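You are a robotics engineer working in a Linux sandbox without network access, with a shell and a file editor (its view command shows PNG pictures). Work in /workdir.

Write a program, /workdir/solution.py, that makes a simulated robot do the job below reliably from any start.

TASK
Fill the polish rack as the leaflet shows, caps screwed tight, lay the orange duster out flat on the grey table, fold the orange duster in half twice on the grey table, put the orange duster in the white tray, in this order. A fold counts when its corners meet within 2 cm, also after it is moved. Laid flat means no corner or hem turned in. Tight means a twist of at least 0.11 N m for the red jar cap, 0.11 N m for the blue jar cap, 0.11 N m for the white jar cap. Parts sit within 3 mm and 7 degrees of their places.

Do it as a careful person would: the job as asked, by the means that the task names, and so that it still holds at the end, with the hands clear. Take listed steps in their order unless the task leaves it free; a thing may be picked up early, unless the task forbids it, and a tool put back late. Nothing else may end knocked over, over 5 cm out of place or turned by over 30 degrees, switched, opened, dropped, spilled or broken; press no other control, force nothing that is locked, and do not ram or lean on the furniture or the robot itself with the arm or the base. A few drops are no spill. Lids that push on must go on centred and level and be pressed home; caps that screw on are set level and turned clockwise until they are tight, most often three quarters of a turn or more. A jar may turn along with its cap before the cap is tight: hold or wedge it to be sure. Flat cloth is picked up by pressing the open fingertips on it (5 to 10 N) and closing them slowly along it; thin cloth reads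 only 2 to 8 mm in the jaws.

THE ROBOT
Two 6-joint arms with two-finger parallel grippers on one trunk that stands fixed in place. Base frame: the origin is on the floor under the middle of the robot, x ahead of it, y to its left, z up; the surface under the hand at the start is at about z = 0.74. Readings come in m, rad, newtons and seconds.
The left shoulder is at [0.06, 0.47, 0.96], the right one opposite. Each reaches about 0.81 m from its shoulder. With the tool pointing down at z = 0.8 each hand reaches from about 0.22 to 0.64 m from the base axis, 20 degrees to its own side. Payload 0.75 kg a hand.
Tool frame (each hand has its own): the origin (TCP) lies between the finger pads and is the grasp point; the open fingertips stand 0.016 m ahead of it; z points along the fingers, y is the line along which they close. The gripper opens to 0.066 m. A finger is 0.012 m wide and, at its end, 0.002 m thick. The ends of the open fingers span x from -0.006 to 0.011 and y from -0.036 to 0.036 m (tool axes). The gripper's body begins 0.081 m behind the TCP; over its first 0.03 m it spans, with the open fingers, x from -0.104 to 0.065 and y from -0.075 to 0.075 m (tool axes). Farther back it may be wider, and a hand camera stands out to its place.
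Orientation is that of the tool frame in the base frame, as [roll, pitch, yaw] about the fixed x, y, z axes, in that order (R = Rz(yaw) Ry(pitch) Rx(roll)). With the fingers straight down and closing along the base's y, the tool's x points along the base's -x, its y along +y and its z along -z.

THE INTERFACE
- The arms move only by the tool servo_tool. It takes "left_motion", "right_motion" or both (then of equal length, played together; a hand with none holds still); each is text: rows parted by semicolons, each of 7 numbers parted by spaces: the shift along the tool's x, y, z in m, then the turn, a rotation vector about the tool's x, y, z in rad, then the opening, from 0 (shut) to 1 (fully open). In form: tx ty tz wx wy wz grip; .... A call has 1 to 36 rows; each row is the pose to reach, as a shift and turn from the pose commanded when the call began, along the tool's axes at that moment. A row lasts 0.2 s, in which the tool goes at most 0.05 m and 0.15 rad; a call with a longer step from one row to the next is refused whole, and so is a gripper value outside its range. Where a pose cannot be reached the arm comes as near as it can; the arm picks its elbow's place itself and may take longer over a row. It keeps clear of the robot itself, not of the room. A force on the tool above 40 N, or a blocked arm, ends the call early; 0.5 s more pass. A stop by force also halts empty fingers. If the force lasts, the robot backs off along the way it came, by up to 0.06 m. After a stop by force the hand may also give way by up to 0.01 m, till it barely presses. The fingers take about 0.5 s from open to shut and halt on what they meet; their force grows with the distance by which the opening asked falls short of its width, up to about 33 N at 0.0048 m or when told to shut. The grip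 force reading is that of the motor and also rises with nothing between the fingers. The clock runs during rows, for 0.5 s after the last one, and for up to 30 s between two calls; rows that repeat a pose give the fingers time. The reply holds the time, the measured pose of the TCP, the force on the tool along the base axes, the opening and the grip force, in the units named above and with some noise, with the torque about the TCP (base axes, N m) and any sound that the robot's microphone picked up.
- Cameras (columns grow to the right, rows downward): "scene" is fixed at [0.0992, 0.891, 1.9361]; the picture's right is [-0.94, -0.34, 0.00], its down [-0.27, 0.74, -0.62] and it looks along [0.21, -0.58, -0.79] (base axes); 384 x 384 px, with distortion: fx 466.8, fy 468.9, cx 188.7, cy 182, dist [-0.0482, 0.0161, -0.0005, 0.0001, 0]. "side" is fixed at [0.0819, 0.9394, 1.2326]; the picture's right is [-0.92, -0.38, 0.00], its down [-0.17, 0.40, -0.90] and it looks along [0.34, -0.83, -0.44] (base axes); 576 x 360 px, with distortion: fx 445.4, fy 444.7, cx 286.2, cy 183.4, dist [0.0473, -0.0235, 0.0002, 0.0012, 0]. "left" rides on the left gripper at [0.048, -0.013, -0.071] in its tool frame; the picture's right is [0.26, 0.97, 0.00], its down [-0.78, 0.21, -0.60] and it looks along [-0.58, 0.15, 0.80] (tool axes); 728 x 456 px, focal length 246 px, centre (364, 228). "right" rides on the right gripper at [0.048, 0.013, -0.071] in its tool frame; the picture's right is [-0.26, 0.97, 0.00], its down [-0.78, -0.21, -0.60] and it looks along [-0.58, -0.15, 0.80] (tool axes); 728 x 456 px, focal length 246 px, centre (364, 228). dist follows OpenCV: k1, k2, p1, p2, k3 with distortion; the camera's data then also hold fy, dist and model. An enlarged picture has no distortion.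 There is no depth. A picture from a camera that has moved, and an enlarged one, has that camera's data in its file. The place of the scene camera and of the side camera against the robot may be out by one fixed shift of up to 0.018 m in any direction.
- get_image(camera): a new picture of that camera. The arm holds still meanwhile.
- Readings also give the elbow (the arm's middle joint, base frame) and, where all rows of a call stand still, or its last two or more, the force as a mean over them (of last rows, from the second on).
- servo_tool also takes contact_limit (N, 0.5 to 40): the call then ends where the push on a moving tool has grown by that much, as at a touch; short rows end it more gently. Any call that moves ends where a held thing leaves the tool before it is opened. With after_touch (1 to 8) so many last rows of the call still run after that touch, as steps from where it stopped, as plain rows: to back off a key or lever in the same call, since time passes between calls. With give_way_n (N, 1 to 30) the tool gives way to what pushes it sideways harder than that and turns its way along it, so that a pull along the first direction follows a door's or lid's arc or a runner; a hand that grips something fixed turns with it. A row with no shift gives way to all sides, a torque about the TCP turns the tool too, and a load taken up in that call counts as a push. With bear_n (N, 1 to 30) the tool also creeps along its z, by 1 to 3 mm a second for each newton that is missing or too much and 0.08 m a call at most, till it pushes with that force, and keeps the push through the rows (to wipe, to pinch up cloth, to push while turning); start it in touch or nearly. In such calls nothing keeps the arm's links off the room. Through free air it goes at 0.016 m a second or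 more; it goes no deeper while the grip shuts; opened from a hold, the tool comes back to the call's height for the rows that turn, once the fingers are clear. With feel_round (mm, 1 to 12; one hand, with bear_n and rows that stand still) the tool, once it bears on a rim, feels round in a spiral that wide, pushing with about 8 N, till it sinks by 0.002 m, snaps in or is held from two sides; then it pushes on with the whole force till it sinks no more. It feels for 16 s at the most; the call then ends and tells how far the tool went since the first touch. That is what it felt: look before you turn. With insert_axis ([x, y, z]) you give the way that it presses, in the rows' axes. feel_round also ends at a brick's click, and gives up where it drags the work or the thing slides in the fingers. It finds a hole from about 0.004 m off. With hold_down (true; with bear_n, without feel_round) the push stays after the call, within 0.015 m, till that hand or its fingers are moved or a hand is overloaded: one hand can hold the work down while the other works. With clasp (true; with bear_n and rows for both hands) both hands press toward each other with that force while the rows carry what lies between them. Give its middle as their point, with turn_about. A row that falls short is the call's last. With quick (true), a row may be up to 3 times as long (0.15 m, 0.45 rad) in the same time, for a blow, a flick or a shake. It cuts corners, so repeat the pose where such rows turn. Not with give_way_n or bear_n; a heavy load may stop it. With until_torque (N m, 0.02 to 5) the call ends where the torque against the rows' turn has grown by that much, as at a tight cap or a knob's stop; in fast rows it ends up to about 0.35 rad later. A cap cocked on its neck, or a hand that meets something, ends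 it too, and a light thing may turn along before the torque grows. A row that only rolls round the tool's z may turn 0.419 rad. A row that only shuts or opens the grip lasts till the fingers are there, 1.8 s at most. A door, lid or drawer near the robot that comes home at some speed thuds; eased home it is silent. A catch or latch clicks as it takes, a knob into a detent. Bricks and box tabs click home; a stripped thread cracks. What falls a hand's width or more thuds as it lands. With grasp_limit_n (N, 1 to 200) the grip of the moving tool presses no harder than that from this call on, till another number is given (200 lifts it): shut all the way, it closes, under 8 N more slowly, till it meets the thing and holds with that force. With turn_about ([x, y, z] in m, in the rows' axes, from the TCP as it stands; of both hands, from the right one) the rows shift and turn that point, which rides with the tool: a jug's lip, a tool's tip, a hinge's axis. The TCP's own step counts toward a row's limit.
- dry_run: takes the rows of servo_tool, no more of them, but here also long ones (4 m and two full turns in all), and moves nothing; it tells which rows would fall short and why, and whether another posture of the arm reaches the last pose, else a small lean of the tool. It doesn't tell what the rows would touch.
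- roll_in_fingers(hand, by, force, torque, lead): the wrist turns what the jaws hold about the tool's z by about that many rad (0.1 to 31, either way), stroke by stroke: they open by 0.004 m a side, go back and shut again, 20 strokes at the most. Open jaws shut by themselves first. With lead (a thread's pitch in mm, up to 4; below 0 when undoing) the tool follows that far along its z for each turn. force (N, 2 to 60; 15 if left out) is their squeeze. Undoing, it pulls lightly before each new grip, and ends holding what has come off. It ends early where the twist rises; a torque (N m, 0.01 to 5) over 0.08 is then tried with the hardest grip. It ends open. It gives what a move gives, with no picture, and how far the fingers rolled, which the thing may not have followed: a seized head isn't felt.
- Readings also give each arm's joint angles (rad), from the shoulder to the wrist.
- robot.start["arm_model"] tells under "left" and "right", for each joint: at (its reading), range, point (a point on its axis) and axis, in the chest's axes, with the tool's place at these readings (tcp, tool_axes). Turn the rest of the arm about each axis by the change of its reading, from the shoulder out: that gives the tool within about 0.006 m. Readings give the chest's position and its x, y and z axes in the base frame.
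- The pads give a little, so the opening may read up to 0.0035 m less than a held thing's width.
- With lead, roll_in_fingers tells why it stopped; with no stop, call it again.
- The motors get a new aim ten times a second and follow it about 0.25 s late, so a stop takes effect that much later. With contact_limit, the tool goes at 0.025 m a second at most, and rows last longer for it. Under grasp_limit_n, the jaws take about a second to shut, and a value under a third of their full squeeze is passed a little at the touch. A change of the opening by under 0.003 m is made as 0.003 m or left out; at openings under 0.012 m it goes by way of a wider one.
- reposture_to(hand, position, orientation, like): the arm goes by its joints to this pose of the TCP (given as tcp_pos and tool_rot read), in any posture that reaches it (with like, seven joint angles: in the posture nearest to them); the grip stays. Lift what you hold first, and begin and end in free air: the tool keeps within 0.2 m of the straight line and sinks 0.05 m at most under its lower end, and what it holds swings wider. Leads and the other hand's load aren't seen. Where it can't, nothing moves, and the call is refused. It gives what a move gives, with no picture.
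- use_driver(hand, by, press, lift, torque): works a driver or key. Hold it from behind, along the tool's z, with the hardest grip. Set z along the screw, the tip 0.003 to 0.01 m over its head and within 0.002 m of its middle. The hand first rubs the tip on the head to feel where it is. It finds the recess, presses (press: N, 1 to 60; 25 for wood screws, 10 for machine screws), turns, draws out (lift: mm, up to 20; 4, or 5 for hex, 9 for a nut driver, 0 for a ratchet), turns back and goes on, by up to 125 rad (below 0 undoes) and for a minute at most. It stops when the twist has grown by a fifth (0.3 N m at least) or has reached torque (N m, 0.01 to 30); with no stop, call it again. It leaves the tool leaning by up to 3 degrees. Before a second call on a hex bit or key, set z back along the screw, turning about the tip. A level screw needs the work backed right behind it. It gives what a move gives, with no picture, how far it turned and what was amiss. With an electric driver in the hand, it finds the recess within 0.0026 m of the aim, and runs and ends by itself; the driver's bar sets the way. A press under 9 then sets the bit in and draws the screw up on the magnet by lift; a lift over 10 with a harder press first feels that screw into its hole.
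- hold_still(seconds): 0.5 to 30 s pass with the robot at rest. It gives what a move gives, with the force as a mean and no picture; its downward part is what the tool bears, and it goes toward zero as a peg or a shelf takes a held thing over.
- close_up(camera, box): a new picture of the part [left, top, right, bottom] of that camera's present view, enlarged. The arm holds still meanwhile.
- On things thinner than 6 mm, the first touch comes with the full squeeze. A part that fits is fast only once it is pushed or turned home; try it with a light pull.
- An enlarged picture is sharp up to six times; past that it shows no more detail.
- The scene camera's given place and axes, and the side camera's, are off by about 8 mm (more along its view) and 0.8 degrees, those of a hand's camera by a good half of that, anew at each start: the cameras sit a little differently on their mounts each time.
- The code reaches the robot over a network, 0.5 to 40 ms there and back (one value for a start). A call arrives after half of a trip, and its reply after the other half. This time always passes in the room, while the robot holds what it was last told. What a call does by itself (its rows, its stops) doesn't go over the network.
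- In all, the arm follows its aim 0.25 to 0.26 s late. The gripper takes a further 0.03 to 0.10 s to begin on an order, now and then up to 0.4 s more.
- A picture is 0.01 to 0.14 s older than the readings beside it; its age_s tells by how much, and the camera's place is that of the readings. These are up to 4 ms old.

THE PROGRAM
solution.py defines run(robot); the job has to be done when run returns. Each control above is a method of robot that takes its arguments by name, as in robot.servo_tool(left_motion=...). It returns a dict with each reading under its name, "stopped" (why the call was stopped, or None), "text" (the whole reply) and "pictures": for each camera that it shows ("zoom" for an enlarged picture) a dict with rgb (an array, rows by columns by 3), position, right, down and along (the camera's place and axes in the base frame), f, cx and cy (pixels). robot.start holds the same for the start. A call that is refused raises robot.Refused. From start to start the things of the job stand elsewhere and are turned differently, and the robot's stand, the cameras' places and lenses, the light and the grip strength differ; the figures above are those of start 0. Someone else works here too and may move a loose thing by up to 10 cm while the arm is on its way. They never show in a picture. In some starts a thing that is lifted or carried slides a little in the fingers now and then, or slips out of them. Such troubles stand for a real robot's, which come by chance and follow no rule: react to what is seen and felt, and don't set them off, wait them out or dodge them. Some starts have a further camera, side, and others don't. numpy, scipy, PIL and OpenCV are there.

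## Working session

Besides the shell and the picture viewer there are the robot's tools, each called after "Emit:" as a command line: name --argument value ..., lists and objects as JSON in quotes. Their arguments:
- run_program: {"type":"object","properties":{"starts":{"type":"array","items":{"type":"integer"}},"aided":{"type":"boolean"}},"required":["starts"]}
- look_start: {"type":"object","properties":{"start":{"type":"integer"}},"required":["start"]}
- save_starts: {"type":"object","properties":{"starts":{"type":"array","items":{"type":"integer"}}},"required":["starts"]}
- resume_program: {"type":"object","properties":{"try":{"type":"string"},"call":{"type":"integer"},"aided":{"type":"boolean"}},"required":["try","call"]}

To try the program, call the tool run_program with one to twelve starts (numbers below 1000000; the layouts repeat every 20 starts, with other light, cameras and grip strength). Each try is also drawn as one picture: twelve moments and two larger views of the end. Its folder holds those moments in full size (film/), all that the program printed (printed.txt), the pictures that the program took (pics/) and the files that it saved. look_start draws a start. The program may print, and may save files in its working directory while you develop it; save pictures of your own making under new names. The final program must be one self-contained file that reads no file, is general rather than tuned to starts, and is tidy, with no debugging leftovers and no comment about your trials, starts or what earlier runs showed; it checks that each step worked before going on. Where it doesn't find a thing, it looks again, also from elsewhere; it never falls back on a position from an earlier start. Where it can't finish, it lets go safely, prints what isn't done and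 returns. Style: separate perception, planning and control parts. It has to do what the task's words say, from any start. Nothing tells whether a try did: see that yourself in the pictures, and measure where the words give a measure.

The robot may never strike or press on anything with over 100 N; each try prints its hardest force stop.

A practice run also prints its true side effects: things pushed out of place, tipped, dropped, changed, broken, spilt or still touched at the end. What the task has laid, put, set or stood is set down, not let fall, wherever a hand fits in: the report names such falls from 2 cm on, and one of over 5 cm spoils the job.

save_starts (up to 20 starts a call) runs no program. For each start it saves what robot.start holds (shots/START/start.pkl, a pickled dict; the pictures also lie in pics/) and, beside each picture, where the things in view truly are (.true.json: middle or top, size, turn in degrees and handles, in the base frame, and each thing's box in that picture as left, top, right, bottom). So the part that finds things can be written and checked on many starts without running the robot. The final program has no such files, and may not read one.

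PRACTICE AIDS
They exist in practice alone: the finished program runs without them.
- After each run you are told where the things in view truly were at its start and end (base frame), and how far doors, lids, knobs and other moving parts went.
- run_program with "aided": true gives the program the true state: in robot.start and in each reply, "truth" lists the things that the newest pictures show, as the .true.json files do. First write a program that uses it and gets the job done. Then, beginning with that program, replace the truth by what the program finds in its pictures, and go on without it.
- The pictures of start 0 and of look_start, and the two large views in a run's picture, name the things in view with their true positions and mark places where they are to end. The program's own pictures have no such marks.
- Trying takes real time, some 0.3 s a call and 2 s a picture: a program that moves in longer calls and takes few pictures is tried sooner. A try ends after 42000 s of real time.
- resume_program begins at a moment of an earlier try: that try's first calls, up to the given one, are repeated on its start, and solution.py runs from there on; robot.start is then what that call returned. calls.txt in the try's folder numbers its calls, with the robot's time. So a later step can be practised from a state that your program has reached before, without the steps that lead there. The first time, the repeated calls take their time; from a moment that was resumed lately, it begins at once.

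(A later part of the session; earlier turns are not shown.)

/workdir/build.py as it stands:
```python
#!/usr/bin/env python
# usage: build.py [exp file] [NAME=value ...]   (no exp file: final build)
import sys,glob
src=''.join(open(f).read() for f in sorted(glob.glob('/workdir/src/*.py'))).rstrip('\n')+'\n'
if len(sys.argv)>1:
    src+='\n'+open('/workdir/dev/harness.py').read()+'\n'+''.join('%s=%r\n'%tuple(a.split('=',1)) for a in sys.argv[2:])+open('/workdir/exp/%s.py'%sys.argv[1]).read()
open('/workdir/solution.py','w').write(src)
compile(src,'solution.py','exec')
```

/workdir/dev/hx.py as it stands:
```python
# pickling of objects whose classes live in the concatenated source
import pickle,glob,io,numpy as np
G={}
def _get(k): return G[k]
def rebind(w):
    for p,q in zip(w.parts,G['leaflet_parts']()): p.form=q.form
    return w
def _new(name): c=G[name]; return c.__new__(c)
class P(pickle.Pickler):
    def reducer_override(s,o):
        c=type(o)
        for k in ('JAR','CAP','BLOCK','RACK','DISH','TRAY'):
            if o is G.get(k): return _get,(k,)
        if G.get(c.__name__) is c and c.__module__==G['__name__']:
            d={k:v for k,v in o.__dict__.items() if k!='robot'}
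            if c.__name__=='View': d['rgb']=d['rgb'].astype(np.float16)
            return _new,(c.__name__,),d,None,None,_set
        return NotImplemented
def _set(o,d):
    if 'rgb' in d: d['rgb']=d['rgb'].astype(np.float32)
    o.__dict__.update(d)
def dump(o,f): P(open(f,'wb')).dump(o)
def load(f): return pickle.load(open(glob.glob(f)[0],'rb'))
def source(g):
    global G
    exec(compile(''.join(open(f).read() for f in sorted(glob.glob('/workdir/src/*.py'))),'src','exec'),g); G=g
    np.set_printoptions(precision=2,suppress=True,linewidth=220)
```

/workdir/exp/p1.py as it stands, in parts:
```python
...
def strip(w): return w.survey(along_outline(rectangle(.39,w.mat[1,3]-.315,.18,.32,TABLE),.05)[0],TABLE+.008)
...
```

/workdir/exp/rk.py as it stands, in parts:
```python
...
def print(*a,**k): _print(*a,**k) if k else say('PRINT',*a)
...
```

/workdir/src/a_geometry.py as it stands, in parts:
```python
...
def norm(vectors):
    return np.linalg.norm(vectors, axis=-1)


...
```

```bash
cd /workdir && ./build.py && rm -rf dev/src_v120 && cp -r src dev/src_v120 && cp solution.py dev/final_v120.py && sync && wc solution.py && grep -n -i "truth\|open(\|pickle\|start [0-9]" solution.py; df -h /workdir | tail -1; du -sh runs
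```

```text
  2481  16278 133998 solution.py
2233:    def shake_open(self, spread, misses):
2301:                    self.shake_open(spread, misses)
/dev/vda        252G   30G   52G  37% /
28G	runs
```

Emit:
run_program --starts '[620,621,622,623,624,625,626,627,628,629,630,631]'

```text
start 620: the program ran to its end; ended at 1730 s after 922 calls; force stops 0; side effects: none; picture: runs/120_start620/film.png
truly, at the start (base frame, m): coarse compound jar middle [0.435, 0.398, 0.773], turned -90.0 degrees; fine compound jar middle [0.435, 0.336, 0.773], turned -90.0 degrees; finish compound jar middle [0.435, 0.46, 0.773], turned -90.0 degrees; rough sanding block middle [0.4, 0.243, 0.774], turned -90.0 degrees; smooth sanding block middle [0.4, 0.289, 0.774], turned -90.0 degrees; red jar cap middle [0.365, 0.336, 0.753], turned 90.0 degrees; blue jar cap middle [0.318, 0.485, 0.752], turned -142.0 degrees; white jar cap middle [0.365, 0.398, 0.753], turned 90.0 degrees; orange duster middle [0.37, -0.2, 0.764], its own corners [[0.382, -0.18, 0.747], [0.447, -0.255, 0.75], [0.416, -0.161, 0.789], [0.269, -0.097, 0.782]], 31% lying open; grey table top [0.598, 0.045, 0.74], turned -90.0 degrees; linen tray top [0.657, -0.304, 0.744], turned -96.0 degrees; blue dish middle [0.398, -0.204, 0.755], turned -86.0 degrees; hard rubber board middle [0.46, 0.355, 0.743], turned -90.0 degrees; beech polish rack middle [0.53, 0.355, 0.759], turned -90.0 degrees; white tray middle [0.657, -0.304, 0.752], turned -96.0 degrees
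truly, at the end (base frame, m): coarse compound jar middle [0.537, 0.452, 0.783], turned -93.0 degrees; fine compound jar middle [0.537, 0.391, 0.783], turned -93.0 degrees; finish compound jar middle [0.536, 0.331, 0.783], turned 177.0 degrees; rough sanding block middle [0.535, 0.283, 0.784], turned -91.0 degrees; smooth sanding block middle [0.534, 0.243, 0.784], turned -91.0 degrees; red jar cap middle [0.537, 0.452, 0.806], turned -78.0 degrees; blue jar cap middle [0.537, 0.391, 0.806], turned 33.0 degrees; white jar cap middle [0.536, 0.331, 0.806], turned -94.0 degrees; orange duster middle [0.66, -0.305, 0.755], its own corners [[0.611, -0.235, 0.767], [0.605, -0.237, 0.748], [0.599, -0.235, 0.753], [0.594, -0.234, 0.763]], 28% lying open; grey table top [0.598, 0.045, 0.74], turned -90.0 degrees; linen tray top [0.66, -0.303, 0.744], turned -96.0 degrees; hard rubber board middle [0.461, 0.355, 0.743], turned -90.0 degrees; beech polish rack middle [0.531, 0.355, 0.759], turned -91.0 degrees
Laying the duster out again, as its corners do not meet.
Laying the duster out again, as its corners do not meet.
Trying again, as the right hand has no good hold of the duster.
The rack is filled and the folded duster is in the tray.

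start 621: the program ran to its end; ended at 7485 s after 3429 calls; force stops 0; side effects: none; picture: runs/120_start621/film.png
truly, at the start (base frame, m): coarse compound jar middle [0.435, 0.398, 0.773], turned -90.0 degrees; fine compound jar middle [0.435, 0.336, 0.773], turned -90.0 degrees; finish compound jar middle [0.373, 0.519, 0.769], turned 89.0 degrees; rough sanding block middle [0.4, 0.243, 0.774], turned -90.0 degrees; smooth sanding block middle [0.4, 0.289, 0.774], turned -90.0 degrees; red jar cap middle [0.365, 0.336, 0.753], turned 90.0 degrees; blue jar cap middle [0.452, 0.461, 0.753], turned -164.0 degrees; white jar cap middle [0.365, 0.398, 0.753], turned 90.0 degrees; orange duster middle [0.371, -0.273, 0.764], its own corners [[0.386, -0.255, 0.747], [0.439, -0.339, 0.75], [0.423, -0.242, 0.789], [0.288, -0.155, 0.782]], 31% lying open; grey table top [0.598, 0.045, 0.74], turned -90.0 degrees; linen tray top [0.649, -0.305, 0.744], turned -82.0 degrees; hard rubber board middle [0.46, 0.355, 0.743], turned -90.0 degrees; beech polish rack middle [0.53, 0.355, 0.759], turned -90.0 degrees; blue dish middle [0.398, -0.282, 0.755], turned -95.0 degrees
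truly, at the end (base frame, m): coarse compound jar middle [0.535, 0.451, 0.783], turned -91.0 degrees; fine compound jar middle [0.535, 0.391, 0.783], turned -92.0 degrees; finish compound jar middle [0.535, 0.331, 0.783], turned -3.0 degrees; rough sanding block middle [0.535, 0.283, 0.784], turned -90.0 degrees; smooth sanding block middle [0.535, 0.243, 0.784], turned -90.0 degrees; red jar cap middle [0.535, 0.451, 0.806], turned -75.0 degrees; blue jar cap middle [0.535, 0.391, 0.806], turned 15.0 degrees; white jar cap middle [0.535, 0.331, 0.806], turned -85.0 degrees; orange duster middle [0.656, -0.309, 0.756], its own corners [[0.585, -0.253, 0.747], [0.595, -0.259, 0.771], [0.575, -0.258, 0.76], [0.579, -0.248, 0.752]], 28% lying open; grey table top [0.598, 0.045, 0.74], turned -90.0 degrees; linen tray top [0.646, -0.304, 0.744], turned -82.0 degrees; hard rubber board middle [0.46, 0.355, 0.743], turned -90.0 degrees; beech polish rack middle [0.53, 0.355, 0.759], turned -90.0 degrees; blue dish middle [0.398, -0.283, 0.755], turned -95.0 degrees
ng the duster out again, as its corners do not meet.
Trying again, as the right hand has no good hold of the duster.
Laying the duster out again, as its corners do not meet.
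Trying again, as the left hand has no good hold of the duster.
Laying the duster out again, as its corners do not meet.
Trying again, as the left hand has no good hold of the duster.
Trying again, as the left hand has no good hold of the duster.
Trying again, as the right hand has no good hold of the duster.
Laying the duster out again, as its corners do not meet.
Laying the duster out again, as its corners do not meet.
Laying the duster out again, as its corners came apart on the way into the tray.
Trying again, as the right hand has no good hold of the duster.
Trying again, as the right hand has no good hold of the duster.
Trying again, as the left hand has no good hold of the duster.
Trying again, as the right hand has no good hold of the duster.
Trying again, as the right hand has no good hold of the duster.
Laying the duster out again, as its corners do not meet.
Trying again, as the left hand has no good hold of the duster.
Trying again, as the right hand has no good hold of the duster.
Laying the duster out again, as its corners came apart on the way into the tray.
Trying again, as the right hand has no good hold of the duster.
Trying again, as the right hand has no good hold of the duster.
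Trying again, as the right hand has no good hold of the duster.
Laying the duster out again, as its corners do not meet.
Laying the duster out again, as its corners came apart on the way into the tray.
Laying the duster out again, as its corners do not meet.
Trying again, as the left hand has no good hold of the duster.
Laying the duster out again, as its corners do not meet.
Laying the duster out again, as its corners do not meet.
Trying again, as the right hand has no good hold of the duster.
Trying again, as the right hand has no good hold of the duster.
Trying again, as the left hand has no good hold of the duster.
Trying again, as the left hand has no good hold of the duster.
Laying the duster out again, as its corners do not meet.
Laying the duster out again, as its corners do not meet.
Laying the duster out again, as its corners do not meet.
Trying again, as the right hand has no good hold of the duster.
Trying again, as the right hand has no good hold of the duster.
Trying again, as the left hand has no good hold of the duster.
The rack is filled and the folded duster is in the tray.

start 622: the program ran to its end; ended at 1868 s after 985 calls; force stops 0; side effects: none; picture: runs/120_start622/film.png
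truly, at the start (base frame, m): coarse compound jar middle [0.485, 0.348, 0.773], turned -90.0 degrees; fine compound jar middle [0.485, 0.286, 0.773], turned -90.0 degrees; finish compound jar middle [0.445, 0.443, 0.773], turned -45.0 degrees; rough sanding block middle [0.45, 0.193, 0.774], turned -90.0 degrees; smooth sanding block middle [0.45, 0.239, 0.774], turned -90.0 degrees; red jar cap middle [0.415, 0.286, 0.753], turned 90.0 degrees; blue jar cap middle [0.362, 0.444, 0.751], turned -52.0 degrees; white jar cap middle [0.415, 0.348, 0.753], turned 90.0 degrees; orange duster middle [0.409, -0.369, 0.764], its own corners [[0.42, -0.349, 0.747], [0.489, -0.419, 0.75], [0.453, -0.327, 0.789], [0.303, -0.271, 0.782]], 31% lying open; grey table top [0.648, -0.005, 0.74], turned -90.0 degrees; linen tray top [0.695, -0.39, 0.744], turned -89.0 degrees; hard rubber board middle [0.51, 0.305, 0.743], turned -90.0 degrees; beech polish rack middle [0.58, 0.305, 0.759], turned -90.0 degrees
truly, at the end (base frame, m): coarse compound jar middle [0.588, 0.401, 0.783], turned -93.0 degrees; fine compound jar middle [0.588, 0.341, 0.783], turned -92.0 degrees; finish compound jar middle [0.587, 0.281, 0.783], turned -93.0 degrees; rough sanding block middle [0.586, 0.233, 0.784], turned -90.0 degrees; smooth sanding block middle [0.586, 0.193, 0.784], turned -91.0 degrees; red jar cap middle [0.588, 0.401, 0.806], turned -77.0 degrees; blue jar cap middle [0.588, 0.341, 0.806], turned 127.0 degrees; white jar cap middle [0.587, 0.281, 0.806], turned -93.0 degrees; orange duster middle [0.716, -0.397, 0.756], its own corners [[0.651, -0.324, 0.76], [0.654, -0.323, 0.754], [0.663, -0.326, 0.747], [0.67, -0.325, 0.769]], 28% lying open; grey table top [0.648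, -0.005, 0.74], turned -90.0 degrees; linen tray top [0.699, -0.389, 0.744], turned -89.0 degrees; blue dish middle [0.437, -0.372, 0.755], turned -82.0 degrees
Trying again, as the left hand has no good hold of the duster.
Trying again, as the left hand has no good hold of the duster.
Trying again, as the right hand has no good hold of the duster.
Laying the duster out again, as its corners came apart on the way into the tray.
Laying the duster out again, as its corners came apart on the way into the tray.
The rack is filled and the folded duster is in the tray.

start 623: the program ran to its end; ended at 1986 s after 1029 calls; force stops 0; side effects: none; picture: runs/120_start623/film.png
truly, at the start (base frame, m): coarse compound jar middle [0.485, 0.348, 0.773], turned -90.0 degrees; fine compound jar middle [0.485, 0.286, 0.773], turned -90.0 degrees; finish compound jar middle [0.487, 0.426, 0.773], turned 33.0 degrees; rough sanding block middle [0.45, 0.193, 0.774], turned -90.0 degrees; smooth sanding block middle [0.45, 0.239, 0.774], turned -90.0 degrees; red jar cap middle [0.415, 0.286, 0.753], turned 90.0 degrees; blue jar cap middle [0.396, 0.398, 0.753], turned -22.0 degrees; white jar cap middle [0.415, 0.348, 0.753], turned 90.0 degrees; orange duster middle [0.421, -0.36, 0.764], its own corners [[0.435, -0.342, 0.747], [0.493, -0.422, 0.75], [0.471, -0.326, 0.789], [0.331, -0.248, 0.782]], 32% lying open; grey table top [0.648, -0.005, 0.74], turned -90.0 degrees; linen tray top [0.684, -0.386, 0.744], turned -90.0 degrees; hard rubber board middle [0.51, 0.305, 0.743], turned -90.0 degrees; blue dish middle [0.448, -0.367, 0.755], turned -91.0 degrees; beech polish rack middle [0.58, 0.305, 0.759], turned -90.0 degrees
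truly, at the end (base frame, m): coarse compound jar middle [0.586, 0.401, 0.783], turned -94.0 degrees; fine compound jar middle [0.585, 0.341, 0.783], turned -94.0 degrees; finish compound jar middle [0.584, 0.281, 0.783], turned -4.0 degrees; rough sanding block middle [0.583, 0.233, 0.784], turned 89.0 degrees; smooth sanding block middle [0.582, 0.193, 0.784], turned -91.0 degrees; red jar cap middle [0.586, 0.401, 0.806], turned -65.0 degrees; blue jar cap middle [0.585, 0.341, 0.806], turned -176.0 degrees; white jar cap middle [0.584, 0.281, 0.806], turned -95.0 degrees; orange duster middle [0.696, -0.395, 0.756], its own corners [[0.637, -0.32, 0.752], [0.632, -0.318, 0.763], [0.641, -0.334, 0.767], [0.647, -0.324, 0.747]], 28% lying open; grey table top [0.648, -0.005, 0.74], turned -90.0 degrees; linen tray top [0.687, -0.384, 0.744], turned -91.0 degrees; blue dish middle [0.448, -0.367, 0.755], turned -91.0 degrees
Trying again, as the smooth block sits askew in the fingers.
Laying the duster out again, as its corners do not meet.
Laying the duster out again, as its corners do not meet.
Trying again, as the left hand has no good hold of the duster.
Laying the duster out again, as its corners do not meet.
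The rack is filled and the folded duster is in the tray.

start 624: the program ran to its end; ended at 6163 s after 2833 calls; force stops 0; side effects: none; picture: runs/120_start624/film.png
truly, at the start (base frame, m): coarse compound jar middle [0.435, 0.298, 0.773], turned -90.0 degrees; fine compound jar middle [0.435, 0.236, 0.773], turned -90.0 degrees; finish compound jar middle [0.307, 0.325, 0.77], turned 62.0 degrees; rough sanding block middle [0.4, 0.143, 0.774], turned -90.0 degrees; smooth sanding block middle [0.4, 0.189, 0.774], turned -90.0 degrees; red jar cap middle [0.365, 0.236, 0.753], turned 90.0 degrees; blue jar cap middle [0.444, 0.403, 0.753], turned -163.0 degrees; white jar cap middle [0.365, 0.298, 0.753], turned 90.0 degrees; orange duster middle [0.369, -0.39, 0.764], its own corners [[0.382, -0.372, 0.747], [0.442, -0.451, 0.75], [0.418, -0.355, 0.789], [0.276, -0.28, 0.782]], 32% lying open; grey table top [0.598, -0.055, 0.74], turned -90.0 degrees; linen tray top [0.653, -0.408, 0.744], turned -96.0 degrees; blue dish middle [0.397, -0.397, 0.755], turned -90.0 degrees; hard rubber board middle [0.46, 0.255, 0.743], turned -90.0 degrees; beech polish rack middle [0.53, 0.255, 0.759], turned -90.0 degrees
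truly, at the end (base frame, m): coarse compound jar middle [0.537, 0.351, 0.783], turned -93.0 degrees; fine compound jar middle [0.536, 0.291, 0.783], turned -93.0 degrees; finish compound jar middle [0.535, 0.231, 0.783], turned 87.0 degrees; rough sanding block middle [0.534, 0.183, 0.784], turned -91.0 degrees; smooth sanding block middle [0.534, 0.143, 0.784], turned -91.0 degrees; red jar cap middle [0.537, 0.351, 0.806], turned -65.0 degrees; blue jar cap middle [0.536, 0.291, 0.806], turned -76.0 degrees; white jar cap middle [0.535, 0.231, 0.806], turned -80.0 degrees; orange duster middle [0.664, -0.412, 0.756], its own corners [[0.607, -0.339, 0.753], [0.605, -0.343, 0.769], [0.62, -0.342, 0.77], [0.616, -0.332, 0.752]], 28% lying open; grey table top [0.598, -0.055, 0.74], turned -90.0 degrees; linen tray top [0.656, -0.409, 0.744], turned -97.0 degrees; blue dish middle [0.395, -0.404, 0.755], turned -90.0 degrees
Trying again, as the rough block was not found.
Trying again, as the right hand has no good hold of the duster.
Trying again, as the right hand has no good hold of the duster.
Trying again, as the left hand has no good hold of the duster.
Laying the duster out again, as its corners do not meet.
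Trying again, as the left hand has no good hold of the duster.
Trying again, as the left hand has no good hold of the duster.
Laying the duster out again, as its corners do not meet.
Trying again, as the right hand has no good hold of the duster.
Trying again, as the right hand has no good hold of the duster.
Laying the duster out again, as its corners came apart on the way into the tray.
Trying again, as the right hand has no good hold of the duster.
Trying again, as the left hand has no good hold of the duster.
Trying again, as the right hand has no good hold of the duster.
Laying the duster out again, as its corners came apart on the way into the tray.
Trying again, as the right hand has no good hold of the duster.
Laying the duster out again, as its corners do not meet.
Trying again, as the right hand has no good hold of the duster.
Laying the duster out again, as its corners do not meet.
Trying again, as the left hand has no good hold of the duster.
Laying the duster out again, as its corners do not meet.
Trying again, as the right hand has no good hold of the duster.
Trying again, as the right hand has no good hold of the duster.
Trying again, as the left hand has no good hold of the duster.
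Trying again, as the left hand has no good hold of the duster.
Trying again, as the right hand has no good hold of the duster.
Laying the duster out again, as its corners came apart on the way into the tray.
Trying again, as the left hand has no good hold of the duster.
Trying again, as the left hand has no good hold of the duster.
Laying the duster out again, as its corners came apart on the way into the tray.
Laying the duster out again, as its corners came apart on the way into the tray.
Trying again, as the right hand has no good hold of the duster.
The rack is filled and the folded duster is in the tray.

start 625: the program ran to its end; ended at 959 s after 597 calls; force stops 0; side effects: none; picture: runs/120_start625/film.png
truly, at the start (base frame, m): coarse compound jar middle [0.438, 0.432, 0.773], turned 67.0 degrees; fine compound jar middle [0.435, 0.336, 0.773], turned -90.0 degrees; finish compound jar middle [0.441, 0.516, 0.77], turned -77.0 degrees; rough sanding block middle [0.4, 0.243, 0.774], turned -90.0 degrees; smooth sanding block middle [0.4, 0.289, 0.774], turned -90.0 degrees; red jar cap middle [0.365, 0.336, 0.753], turned 90.0 degrees; blue jar cap middle [0.338, 0.488, 0.753], turned 113.0 degrees; white jar cap middle [0.365, 0.398, 0.753], turned 90.0 degrees; orange duster middle [0.354, -0.295, 0.764], its own corners [[0.369, -0.277, 0.747], [0.425, -0.359, 0.75], [0.406, -0.262, 0.789], [0.267, -0.18, 0.782]], 32% lying open; grey table top [0.598, 0.045, 0.74], turned -90.0 degrees; linen tray top [0.649, -0.317, 0.744], turned -75.0 degrees; blue dish middle [0.382, -0.303, 0.755], turned -93.0 degrees; hard rubber board middle [0.46, 0.355, 0.743], turned -90.0 degrees; beech polish rack middle [0.53, 0.355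, 0.759], turned -90.0 degrees
truly, at the end (base frame, m): coarse compound jar middle [0.538, 0.451, 0.783], turned -3.0 degrees; fine compound jar middle [0.537, 0.391, 0.783], turned -93.0 degrees; finish compound jar middle [0.537, 0.33, 0.783], turned 177.0 degrees; rough sanding block middle [0.536, 0.283, 0.784], turned -91.0 degrees; smooth sanding block middle [0.535, 0.243, 0.784], turned -91.0 degrees; red jar cap middle [0.538, 0.451, 0.806], turned -77.0 degrees; blue jar cap middle [0.537, 0.391, 0.806], turned -83.0 degrees; white jar cap middle [0.537, 0.33, 0.806], turned -93.0 degrees; orange duster middle [0.668, -0.324, 0.756], its own corners [[0.585, -0.279, 0.752], [0.581, -0.28, 0.765], [0.593, -0.289, 0.767], [0.598, -0.276, 0.747]], 28% lying open; grey table top [0.598, 0.045, 0.74], turned -90.0 degrees; linen tray top [0.656, -0.318, 0.744], turned -74.0 degrees; hard rubber board middle [0.461, 0.355, 0.743], turned -90.0 degrees; blue dish middle [0.382, -0.303, 0.755], turned -93.0 degrees; beech polish rack middle [0.532, 0.355, 0.759], turned -91.0 degrees
Trying again, as the left hand has no good hold of the duster.
The rack is filled and the folded duster is in the tray.

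start 626: the program ran to its end; ended at 1876 s after 996 calls; force stops 0; side effects: none; picture: runs/120_start626/film.png
truly, at the start (base frame, m): coarse compound jar middle [0.472, 0.376, 0.773], turned 147.0 degrees; fine compound jar middle [0.485, 0.286, 0.773], turned -90.0 degrees; finish compound jar middle [0.472, 0.439, 0.773], turned 147.0 degrees; rough sanding block middle [0.45, 0.193, 0.774], turned -90.0 degrees; smooth sanding block middle [0.45, 0.239, 0.774], turned -90.0 degrees; red jar cap middle [0.415, 0.286, 0.753], turned 90.0 degrees; blue jar cap middle [0.367, 0.413, 0.752], turned 105.0 degrees; white jar cap middle [0.415, 0.348, 0.753], turned 90.0 degrees; orange duster middle [0.406, -0.215, 0.764], its own corners [[0.421, -0.197, 0.747], [0.477, -0.278, 0.75], [0.457, -0.182, 0.789], [0.319, -0.1, 0.782]], 32% lying open; grey table top [0.648, -0.005, 0.74], turned -90.0 degrees; linen tray top [0.699, -0.365, 0.744], turned -104.0 degrees; blue dish middle [0.434, -0.222, 0.755], turned -92.0 degrees; hard rubber board middle [0.51, 0.305, 0.743], turned -90.0 degrees; beech polish rack middle [0.58, 0.305, 0.759], turned -90.0 degrees
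truly, at the end (base frame, m): coarse compound jar middle [0.585, 0.4, 0.783], turned 88.0 degrees; fine compound jar middle [0.585, 0.341, 0.783], turned -93.0 degrees; finish compound jar middle [0.584, 0.28, 0.783], turned 87.0 degrees; rough sanding block middle [0.583, 0.233, 0.784], turned -90.0 degrees; smooth sanding block middle [0.583, 0.192, 0.784], turned -91.0 degrees; red jar cap middle [0.585, 0.4, 0.806], turned -47.0 degrees; blue jar cap middle [0.585, 0.341, 0.806], turned -151.0 degrees; white jar cap middle [0.584, 0.28, 0.806], turned 163.0 degrees; orange duster middle [0.709, -0.369, 0.756], its own corners [[0.68, -0.29, 0.766], [0.672, -0.29, 0.749], [0.667, -0.285, 0.755], [0.667, -0.283, 0.764]], 28% lying open; grey table top [0.648, -0.005, 0.74], turned -90.0 degrees; linen tray top [0.698, -0.364, 0.744], turned -104.0 degrees
Trying again, as the rough block was not found.
Trying again, as the smooth block cannot be set into its place as it is held.
Trying again, as the left hand has no good hold of the duster.
Trying again, as the left hand has no good hold of the duster.
Trying again, as the right hand has no good hold of the duster.
Laying the duster out again, as its corners came apart on the way into the tray.
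Trying again, as the left hand has no good hold of the duster.
The rack is filled and the folded duster is in the tray.

start 627: the program ran to its end; ended at 1417 s after 785 calls; force stops 0; side effects: none; picture: runs/120_start627/film.png
truly, at the start (base frame, m): coarse compound jar middle [0.485, 0.348, 0.773], turned -90.0 degrees; fine compound jar middle [0.485, 0.286, 0.773], turned -90.0 degrees; finish compound jar middle [0.492, 0.459, 0.771], turned 99.0 degrees; rough sanding block middle [0.45, 0.193, 0.774], turned -90.0 degrees; smooth sanding block middle [0.45, 0.239, 0.774], turned -90.0 degrees; red jar cap middle [0.415, 0.286, 0.753], turned 90.0 degrees; blue jar cap middle [0.406, 0.444, 0.753], turned -120.0 degrees; white jar cap middle [0.43, 0.389, 0.753], turned -86.0 degrees; orange duster middle [0.408, -0.352, 0.764], its own corners [[0.422, -0.334, 0.747], [0.479, -0.415, 0.75], [0.459, -0.319, 0.789], [0.319, -0.239, 0.782]], 32% lying open; grey table top [0.648, -0.005, 0.74], turned -90.0 degrees; linen tray top [0.708, -0.382, 0.744], turned -71.0 degrees; hard rubber board middle [0.51, 0.305, 0.743], turned -90.0 degrees; beech polish rack middle [0.58, 0.305, 0.759], turned -90.0 degrees; blue dish middle [0.435, -0.36, 0.755], turned -92.0 degrees
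truly, at the end (base frame, m): coarse compound jar middle [0.587, 0.401, 0.783], turned -92.0 degrees; fine compound jar middle [0.587, 0.341, 0.783], turned -93.0 degrees; finish compound jar middle [0.586, 0.281, 0.783], turned -3.0 degrees; rough sanding block middle [0.586, 0.233, 0.784], turned -90.0 degrees; smooth sanding block middle [0.586, 0.193, 0.784], turned -90.0 degrees; red jar cap middle [0.587, 0.401, 0.806], turned -77.0 degrees; blue jar cap middle [0.587, 0.341, 0.806], turned 58.0 degrees; white jar cap middle [0.586, 0.281, 0.806], turned 91.0 degrees; orange duster middle [0.724, -0.383, 0.756], its own corners [[0.642, -0.337, 0.754], [0.639, -0.337, 0.764], [0.655, -0.341, 0.768], [0.65, -0.339, 0.747]], 28% lying open; grey table top [0.648, -0.005, 0.74], turned -90.0 degrees; linen tray top [0.714, -0.382, 0.744], turned -71.0 degrees; blue dish middle [0.435, -0.36, 0.755], turned -92.0 degrees
Trying again, as the way with the coarse jar was cut short.
Trying again, as the right hand has no good hold of the duster.
Laying the duster out again, as its corners came apart on the way into the tray.
The rack is filled and the folded duster is in the tray.

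start 628: the program ran to its end; ended at 2452 s after 1211 calls; force stops 0; side effects: none; picture: runs/120_start628/film.png
truly, at the start (base frame, m): coarse compound jar middle [0.435, 0.398, 0.773], turned -90.0 degrees; fine compound jar middle [0.435, 0.336, 0.773], turned -90.0 degrees; finish compound jar middle [0.447, 0.494, 0.773], turned -64.0 degrees; rough sanding block middle [0.4, 0.243, 0.774], turned -90.0 degrees; smooth sanding block middle [0.4, 0.289, 0.774], turned -90.0 degrees; red jar cap middle [0.365, 0.336, 0.753], turned 90.0 degrees; blue jar cap middle [0.319, 0.5, 0.751], turned 70.0 degrees; white jar cap middle [0.379, 0.425, 0.753], turned 113.0 degrees; orange duster middle [0.38, -0.173, 0.764], its own corners [[0.394, -0.155, 0.747], [0.452, -0.235, 0.75], [0.43, -0.139, 0.789], [0.29, -0.061, 0.782]], 32% lying open; grey table top [0.598, 0.045, 0.74], turned -90.0 degrees; linen tray top [0.65, -0.311, 0.744], turned -96.0 degrees; blue dish middle [0.408, -0.18, 0.755], turned -91.0 degrees; hard rubber board middle [0.46, 0.355, 0.743], turned -90.0 degrees; beech polish rack middle [0.53, 0.355, 0.759], turned -90.0 degrees; white tray middle [0.65, -0.311, 0.752], turned -96.0 degrees
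truly, at the end (base frame, m): coarse compound jar middle [0.535, 0.451, 0.783], turned -93.0 degrees; fine compound jar middle [0.535, 0.391, 0.783], turned -93.0 degrees; finish compound jar middle [0.535, 0.331, 0.783], turned -93.0 degrees; rough sanding block middle [0.535, 0.283, 0.784], turned -90.0 degrees; smooth sanding block middle [0.534, 0.244, 0.784], turned -90.0 degrees; red jar cap middle [0.535, 0.451, 0.806], turned -77.0 degrees; blue jar cap middle [0.535, 0.391, 0.806], turned 107.0 degrees; white jar cap middle [0.535, 0.331, 0.806], turned -69.0 degrees; orange duster middle [0.658, -0.315, 0.755], its own corners [[0.609, -0.246, 0.766], [0.602, -0.251, 0.748], [0.593, -0.246, 0.753], [0.592, -0.246, 0.763]], 29% lying open; grey table top [0.598, 0.045, 0.74], turned -90.0 degrees; linen tray top [0.654, -0.311, 0.744], turned -96.0 degrees; hard rubber board middle [0.46, 0.355, 0.743], turned -90.0 degrees; beech polish rack middle [0.53, 0.355, 0.759], turned -90.0 degrees
Laying the duster out again, as its corners came apart on the way into the tray.
Trying again, as the right hand has no good hold of the duster.
Trying again, as the right hand has no good hold of the duster.
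Laying the duster out again, as its corners came apart on the way into the tray.
Trying again, as the right hand has no good hold of the duster.
Trying again, as the right hand has no good hold of the duster.
Laying the duster out again, as its corners do not meet.
Trying again, as the right hand has no good hold of the duster.
Trying again, as the right hand has no good hold of the duster.
The rack is filled and the folded duster is in the tray.

start 629: the program ran to its end; ended at 1287 s after 723 calls; force stops 0; side effects: none; picture: runs/120_start629/film.png
truly, at the start (base frame, m): coarse compound jar middle [0.485, 0.348, 0.773], turned -90.0 degrees; fine compound jar middle [0.485, 0.286, 0.773], turned -90.0 degrees; finish compound jar middle [0.485, 0.41, 0.773], turned -90.0 degrees; rough sanding block middle [0.45, 0.193, 0.774], turned -90.0 degrees; smooth sanding block middle [0.361, 0.422, 0.768], turned 2.0 degrees; red jar cap middle [0.415, 0.286, 0.753], turned 90.0 degrees; blue jar cap middle [0.424, 0.406, 0.753], turned -121.0 degrees; white jar cap middle [0.415, 0.348, 0.753], turned 90.0 degrees; orange duster middle [0.411, -0.347, 0.764], its own corners [[0.425, -0.328, 0.747], [0.483, -0.409, 0.75], [0.461, -0.313, 0.789], [0.321, -0.234, 0.782]], 32% lying open; grey table top [0.648, -0.005, 0.74], turned -90.0 degrees; linen tray top [0.708, -0.368, 0.744], turned -101.0 degrees; hard rubber board middle [0.51, 0.305, 0.743], turned -90.0 degrees; blue dish middle [0.439, -0.354, 0.755], turned -91.0 degrees; beech polish rack middle [0.58, 0.305, 0.759], turned -90.0 degrees
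truly, at the end (base frame, m): coarse compound jar middle [0.583, 0.401, 0.783], turned -92.0 degrees; fine compound jar middle [0.583, 0.341, 0.783], turned -92.0 degrees; finish compound jar middle [0.584, 0.281, 0.783], turned 178.0 degrees; rough sanding block middle [0.584, 0.233, 0.784], turned -90.0 degrees; smooth sanding block middle [0.585, 0.194, 0.784], turned 90.0 degrees; red jar cap middle [0.583, 0.401, 0.806], turned -115.0 degrees; blue jar cap middle [0.583, 0.341, 0.806], turned 57.0 degrees; white jar cap middle [0.584, 0.281, 0.806], turned -92.0 degrees; orange duster middle [0.725, -0.383, 0.756], its own corners [[0.688, -0.297, 0.752], [0.682, -0.297, 0.758], [0.695, -0.305, 0.768], [0.697, -0.299, 0.747]], 28% lying open; grey table top [0.648, -0.005, 0.74], turned -90.0 degrees; linen tray top [0.712, -0.371, 0.744], turned -101.0 degrees; blue dish middle [0.438, -0.356, 0.755], turned -91.0 degrees; hard rubber board middle [0.51, 0.305, 0.743], turned -90.0 degrees
Trying again, as the red cap is not between the fingers.
Laying the duster out again, as its corners do not meet.
The rack is filled and the folded duster is in the tray.

start 630: the program ran to its end; ended at 5738 s after 2592 calls; force stops 0; side effects: none; picture: runs/120_start630/film.png
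truly, at the start (base frame, m): coarse compound jar middle [0.435, 0.398, 0.773], turned -90.0 degrees; fine compound jar middle [0.435, 0.336, 0.773], turned -90.0 degrees; finish compound jar middle [0.435, 0.46, 0.773], turned -90.0 degrees; rough sanding block middle [0.4, 0.243, 0.774], turned -90.0 degrees; smooth sanding block middle [0.4, 0.289, 0.774], turned -90.0 degrees; red jar cap middle [0.365, 0.336, 0.753], turned 90.0 degrees; blue jar cap middle [0.366, 0.486, 0.753], turned 161.0 degrees; white jar cap middle [0.365, 0.398, 0.753], turned 90.0 degrees; orange duster middle [0.376, -0.31, 0.764], its own corners [[0.391, -0.293, 0.747], [0.445, -0.376, 0.75], [0.428, -0.279, 0.789], [0.291, -0.194, 0.782]], 32% lying open; grey table top [0.598, 0.045, 0.74], turned -90.0 degrees; linen tray top [0.659, -0.329, 0.744], turned -84.0 degrees; hard rubber board middle [0.46, 0.355, 0.743], turned -90.0 degrees; beech polish rack middle [0.53, 0.355, 0.759], turned -90.0 degrees; blue dish middle [0.403, -0.318, 0.755], turned -94.0 degrees
truly, at the end (base frame, m): coarse compound jar middle [0.539, 0.451, 0.783], turned -93.0 degrees; fine compound jar middle [0.539, 0.391, 0.783], turned -93.0 degrees; finish compound jar middle [0.538, 0.331, 0.783], turned 177.0 degrees; rough sanding block middle [0.538, 0.282, 0.784], turned -90.0 degrees; smooth sanding block middle [0.538, 0.243, 0.784], turned -90.0 degrees; red jar cap middle [0.539, 0.451, 0.806], turned -82.0 degrees; blue jar cap middle [0.539, 0.391, 0.806], turned -37.0 degrees; white jar cap middle [0.538, 0.331, 0.806], turned -93.0 degrees; orange duster middle [0.665, -0.335, 0.756], its own corners [[0.592, -0.277, 0.752], [0.584, -0.277, 0.757], [0.602, -0.282, 0.768], [0.599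, -0.28, 0.747]], 28% lying open; grey table top [0.598, 0.045, 0.74], turned -90.0 degrees; linen tray top [0.66, -0.329, 0.744], turned -84.0 degrees; blue dish middle [0.401, -0.324, 0.755], turned -95.0 degrees; hard rubber board middle [0.461, 0.355, 0.743], turned -90.0 degrees; beech polish rack middle [0.534, 0.355, 0.759], turned -90.0 degrees
Trying again, as the right hand has no good hold of the duster.
Laying the duster out again, as the folded duster is not square.
Trying again, as the right hand has no good hold of the duster.
Trying again, as the right hand has no good hold of the duster.
Laying the duster out again, as its corners do not meet.
Trying again, as the left hand has no good hold of the duster.
Laying the duster out again, as its corners came apart on the way into the tray.
Laying the duster out again, as its corners came apart on the way into the tray.
Trying again, as the left hand has no good hold of the duster.
Trying again, as the left hand has no good hold of the duster.
Laying the duster out again, as its corners do not meet.
Trying again, as the left hand has no good hold of the duster.
Laying the duster out again, as its corners do not meet.
Trying again, as the right hand has no good hold of the duster.
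Laying the duster out again, as its corners do not meet.
Laying the duster out again, as the folded duster is not square.
Trying again, as the left hand has no good hold of the duster.
Laying the duster out again, as its corners do not meet.
Laying the duster out again, as its corners came apart on the way into the tray.
Trying again, as the right hand has no good hold of the duster.
The rack is filled and the folded duster is in the tray.

start 631: the program ran to its end; ended at 3388 s after 1671 calls; force stops 0; side effects: none; picture: runs/120_start631/film.png
truly, at the start (base frame, m): coarse compound jar middle [0.485, 0.348, 0.773], turned -90.0 degrees; fine compound jar middle [0.485, 0.286, 0.773], turned -90.0 degrees; finish compound jar middle [0.356, 0.437, 0.77], turned 83.0 degrees; rough sanding block middle [0.45, 0.193, 0.774], turned -90.0 degrees; smooth sanding block middle [0.45, 0.239, 0.774], turned -90.0 degrees; red jar cap middle [0.415, 0.286, 0.753], turned 90.0 degrees; blue jar cap middle [0.415, 0.41, 0.753], turned 90.0 degrees; white jar cap middle [0.415, 0.348, 0.753], turned 90.0 degrees; orange duster middle [0.405, -0.29, 0.764], its own corners [[0.418, -0.272, 0.747], [0.478, -0.351, 0.75], [0.454, -0.255, 0.789], [0.313, -0.179, 0.782]], 32% lying open; grey table top [0.648, -0.005, 0.74], turned -90.0 degrees; linen tray top [0.695, -0.361, 0.744], turned -99.0 degrees; blue dish middle [0.432, -0.297, 0.755], turned -90.0 degrees; hard rubber board middle [0.51, 0.305, 0.743], turned -90.0 degrees; beech polish rack middle [0.58, 0.305, 0.759], turned -90.0 degrees; white tray middle [0.695, -0.361, 0.752], turned -99.0 degrees
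truly, at the end (base frame, m): coarse compound jar middle [0.587, 0.401, 0.783], turned -92.0 degrees; fine compound jar middle [0.587, 0.341, 0.783], turned -93.0 degrees; finish compound jar middle [0.587, 0.281, 0.783], turned -3.0 degrees; rough sanding block middle [0.587, 0.232, 0.784], turned -90.0 degrees; smooth sanding block middle [0.587, 0.192, 0.784], turned -91.0 degrees; red jar cap middle [0.587, 0.401, 0.806], turned -78.0 degrees; blue jar cap middle [0.587, 0.341, 0.806], turned -94.0 degrees; white jar cap middle [0.587, 0.281, 0.806], turned -93.0 degrees; orange duster middle [0.7, -0.358, 0.756], its own corners [[0.649, -0.282, 0.747], [0.646, -0.28, 0.752], [0.638, -0.285, 0.76], [0.655, -0.288, 0.768]], 28% lying open; grey table top [0.648, -0.005, 0.74], turned -90.0 degrees; linen tray top [0.696, -0.359, 0.744], turned -98.0 degrees; blue dish middle [0.433, -0.298, 0.755], turned -90.0 degrees; hard rubber board middle [0.51, 0.305, 0.743], turned -90.0 degrees
Trying again, as the left hand has no good hold of the duster.
Laying the duster out again, as its corners came apart on the way into the tray.
Trying again, as the left hand has no good hold of the duster.
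Trying again, as the right hand has no good hold of the duster.
Trying again, as the left hand has no good hold of the duster.
Trying again, as the left hand has no good hold of the duster.
Laying the duster out again, as its corners do not meet.
Laying the duster out again, as its corners do not meet.
Trying again, as the right hand has no good hold of the duster.
Trying again, as the left hand has no good hold of the duster.
Laying the duster out again, as its corners came apart on the way into the tray.
Laying the duster out again, as its corners came apart on the way into the tray.
Trying again, as the right hand has no good hold of the duster.
Laying the duster out again, as its corners do not meet.
Trying again, as the left hand has no good hold of the duster.
The rack is filled and the folded duster is in the tray.
```

```bash
cd /workdir && ls runs/120_start620 && cat > dev/ends.py <<'E'
import numpy as np,sys,re
def gap(s):
    C=np.array(eval(s)); return round(1000*np.linalg.norm((C[:,None]-C)[...,:2],axis=-1).max(),1), round(1000*np.linalg.norm((C[:,None]-C),axis=-1).max(),1)
for l in sys.stdin:
    if l.strip(): n,s=l.split(' ',1); print(n,*gap(s))
E
python dev/ends.py <<'E'
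620 [[0.611, -0.235, 0.767], [0.605, -0.237, 0.748], [0.599, -0.235, 0.753], [0.594, -0.234, 0.763]]
621 [[0.585, -0.253, 0.747], [0.595, -0.259, 0.771], [0.575, -0.258, 0.76], [0.579, -0.248, 0.752]]
622 [[0.651, -0.324, 0.76], [0.654, -0.323, 0.754], [0.663, -0.326, 0.747], [0.67, -0.325, 0.769]]
623 [[0.637, -0.32, 0.752], [0.632, -0.318, 0.763], [0.641, -0.334, 0.767], [0.647, -0.324, 0.747]]
624 [[0.607, -0.339, 0.753], [0.605, -0.343, 0.769], [0.62, -0.342, 0.77], [0.616, -0.332, 0.752]]
625 [[0.585, -0.279, 0.752], [0.581, -0.28, 0.765], [0.593, -0.289, 0.767], [0.598, -0.276, 0.747]]
626 [[0.68, -0.29, 0.766], [0.672, -0.29, 0.749], [0.667, -0.285, 0.755], [0.667, -0.283, 0.764]]
627 [[0.642, -0.337, 0.754], [0.639, -0.337, 0.764], [0.655, -0.341, 0.768], [0.65, -0.339, 0.747]]
628 [[0.609, -0.246, 0.766], [0.602, -0.251, 0.748], [0.593, -0.246, 0.753], [0.592, -0.246, 0.763]]
629 [[0.688, -0.297, 0.752], [0.682, -0.297, 0.758], [0.695, -0.305, 0.768], [0.697, -0.299, 0.747]]
630 [[0.592, -0.277, 0.752], [0.584, -0.277, 0.757], [0.602, -0.282, 0.768], [0.599, -0.28, 0.747]]
631 [[0.649, -0.282, 0.747], [0.646, -0.28, 0.752], [0.638, -0.285, 0.76], [0.655, -0.288, 0.768]]
E
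for s in $(seq 620 631); do echo $s $(grep -c "do not meet" runs/120_start$s/printed.txt) $(grep -c "came apart" runs/120_start$s/printed.txt) $(grep -c "Laying" runs/120_start$s/printed.txt) $(grep -c "no good hold" runs/120_start$s/printed.txt) $(ls runs/120_start$s/pics | wc -l); done; tail -3 runs/120_start620/calls.txt | cut -c1-200; du -sh runs/120*
```

```text
calls.txt
film
film.png
pics
printed.txt
solution.py
620 17.0 20.0
621 20.0 27.2
622 19.0 23.1
623 18.4 23.2
624 15.6 23.0
625 17.5 25.1
626 14.8 18.8
627 16.5 21.7
628 17.0 20.6
629 15.3 21.9
630 18.7 21.7
631 17.3 22.6
620 2 0 2 1 384
621 14 3 17 23 1254
622 0 2 2 3 434
623 3 0 3 1 444
624 5 5 10 21 1156
625 0 0 0 1 270
626 0 1 1 4 460
627 0 1 1 1 368
628 1 2 3 6 486
629 1 0 1 0 336
630 5 3 10 10 1006
631 3 3 6 9 668
920 1725.4 s servo_tool
921 1726.1 s servo_tool
922 1729.7 s servo_tool
95M	runs/120_start620
284M	runs/120_start621
94M	runs/120_start622
105M	runs/120_start623
296M	runs/120_start624
66M	runs/120_start625
91M	runs/120_start626
83M	runs/120_start627
112M	runs/120_start628
67M	runs/120_start629
244M	runs/120_start630
136M	runs/120_start631
```

View /workdir/runs/120_start625/film.png

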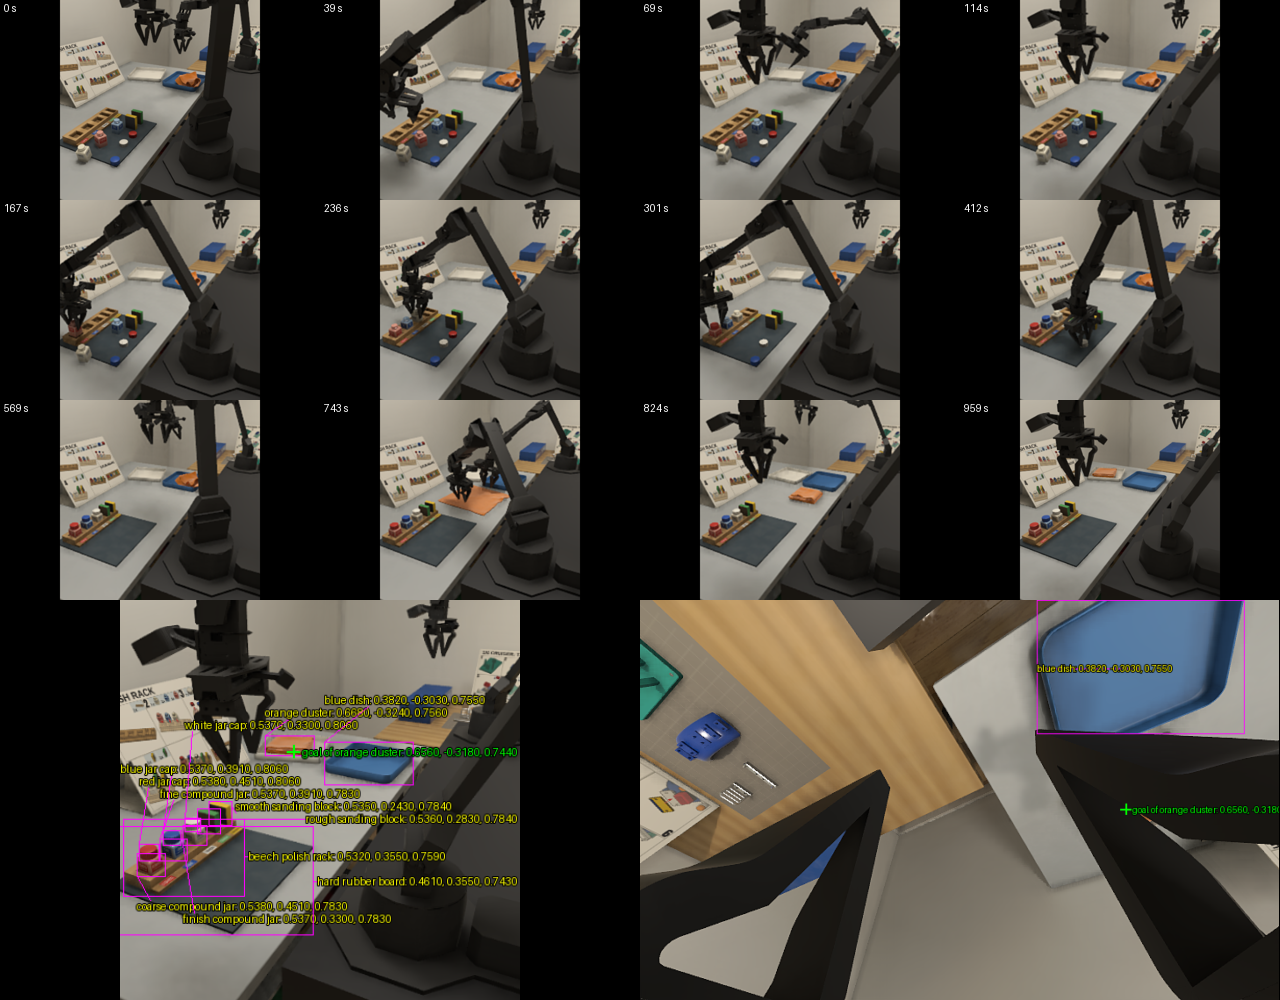

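```bash
cd /workdir; ls runs/120_start625/pics | grep png | tr '\n' ' ' | sed 's/.png//g' | cut -c1-2500; echo; f=$(ls runs/120_start625/pics/*zoom.json | tail -1); cat $f | tr -d ' \n' | cut -c1-800; echo; cat dev/hx.py; cat dev/t52.py
```

```text
000_left 000_right 000_scene 000_side 003_left 004_zoom 007_zoom 010_zoom 012_zoom 015_zoom 017_zoom 020_zoom 022_zoom 025_zoom 027_zoom 030_zoom 034_zoom 036_zoom 039_zoom 041_zoom 044_zoom 046_zoom 049_zoom 051_zoom 054_zoom 056_zoom 059_right 061_right 063_zoom 066_zoom 068_zoom 070_zoom 073_zoom 077_zoom 079_zoom 092_zoom 094_zoom 097_zoom 100_zoom 111_zoom 115_zoom 116_left 124_zoom 130_left 131_zoom 133_zoom 143_zoom 147_zoom 148_left 155_zoom 160_left 161_zoom 163_zoom 172_zoom 177_zoom 178_left 188_zoom 193_left 194_zoom 196_zoom 206_zoom 210_zoom 211_left 217_zoom 249_left 250_zoom 252_zoom 261_zoom 265_zoom 266_left 271_zoom 306_left 307_zoom 309_zoom 319_zoom 323_zoom 324_left 331_zoom 370_left 371_zoom 373_zoom 382_zoom 386_zoom 387_left 396_zoom 401_left 402_zoom 404_zoom 414_zoom 419_zoom 420_left 426_zoom 431_left 432_zoom 434_left 436_right 438_right 440_right 442_right 445_right 454_right 456_left 469_right 472_left 486_right 489_left 503_right 506_left 520_right 523_left 537_right 539_left 548_left 555_right 557_left 559_right 561_right 572_right 575_right 583_right 585_left 588_zoom 592_zoom 606_right 609_right 612_right 614_right 617_zoom 621_zoom 626_right 629_right 640_right 642_right 644_right 646_right 

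{"position":[0.3886,-0.291,0.8472],"right":[-0.1695,0.9834,0.0648],"down":[0.5415,0.038,0.8398],"along":[0.8234,0.1774,-0.5389],"f":1477.1,"cx":331.0,"cy":114.0,"age_s":0.126}

# pickling of objects whose classes live in the concatenated source
import pickle,glob,io,numpy as np
G={}
def _get(k): return G[k]
def rebind(w):
    for p,q in zip(w.parts,G['leaflet_parts']()): p.form=q.form
    return w
def _new(name): c=G[name]; return c.__new__(c)
class P(pickle.Pickler):
    def reducer_override(s,o):
        c=type(o)
        for k in ('JAR','CAP','BLOCK','RACK','DISH','TRAY'):
            if o is G.get(k): return _get,(k,)
        if G.get(c.__name__) is c and c.__module__==G['__name__']:
            d={k:v for k,v in o.__dict__.items() if k!='robot'}
            if c.__name__=='View': d['rgb']=d['rgb'].astype(np.float16)
            return _new,(c.__name__,),d,None,None,_set
        return NotImplemented
def _set(o,d):
    if 'rgb' in d: d['rgb']=d['rgb'].astype(np.float32)
    o.__dict__.update(d)
def dump(o,f): P(open(f,'wb')).dump(o)
def load(f): return pickle.load(open(glob.glob(f)[0],'rb'))
def source(g):
    global G
    exec(compile(''.join(open(f).read() for f in sorted(glob.glob('/workdir/src/*.py'))),'src','exec'),g); G=g
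    np.set_printoptions(precision=2,suppress=True,linewidth=220)
"""table of cloth cycles from rec.txt"""
import sys,glob,json,numpy as np
def unit(v): return v/np.linalg.norm(v)
def I(x): return ' '.join('%3d'%round(1000*v) for v in np.ravel(x))
def offs(s):
    C=np.array(s['C']); d=C-C[0]; r=unit((C.mean(0)-s['centre'])*[1,1,0]); c=np.sqrt(.5); out=np.array([c*(r[0]-r[1]),c*(r[0]+r[1]),0]); side=np.array([out[1],-out[0],0])
    return (d@out)[1:],(d@side)[1:],np.linalg.norm((C[:,None]-C)[...,:2],axis=-1).max(),d[1:,2]
def rows(pat):
  for f in sorted(glob.glob('/workdir/runs/%s*/rec.txt'%pat)):
    for l in open(f):
        r=json.loads(l); r['start']=f[-11:-8]; r['dir']=f[:-8]
        if 'flat' in r:
            nl,fl,fr,nr=np.array(r['flat']['C']); u=unit(fr+fl-nr-nl); v=unit(fl+nl-fr-nr); r['shear']=.27*(u@v); r['near']=np.linalg.norm(nl-nr); r['yaw']=np.arctan2(-v[0],v[1])
        if 'f1' in r:
            F=np.array(r['f1']['C']); e=unit((F[0]+F[1]-F[2]-F[3])*[1,1,0]); a=np.cross(e,[0,0,1]); L=F[1]-F[0]; R=F[2]-F[3]; r['L']=np.array([L@a,L@e,L[2]]); r['R']=np.array([R@a,R@e,R[2]])
        yield r
if __name__=='__main__':
  for r in rows(sys.argv[1]):
    s='%s %4d %s sh%s n%s %s'%(r['start'],r['flat']['n'],' '.join('%g'%p for p in r['par']),I(r['shear']),I(r['near']),r.get('pinch_f1'))
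    if 'L' in r: s+=' L%s R%s'%(I(r['L']),I(r['R']))
    for k in('f2','tow'):
        if k in r: o=offs(r[k]); s+=' |%s /%s M%s'%(I(o[0]),I(o[1]),I(o[2]))
    print(s.replace('  ',' '),r['why'].replace('the ','')[:14])
```

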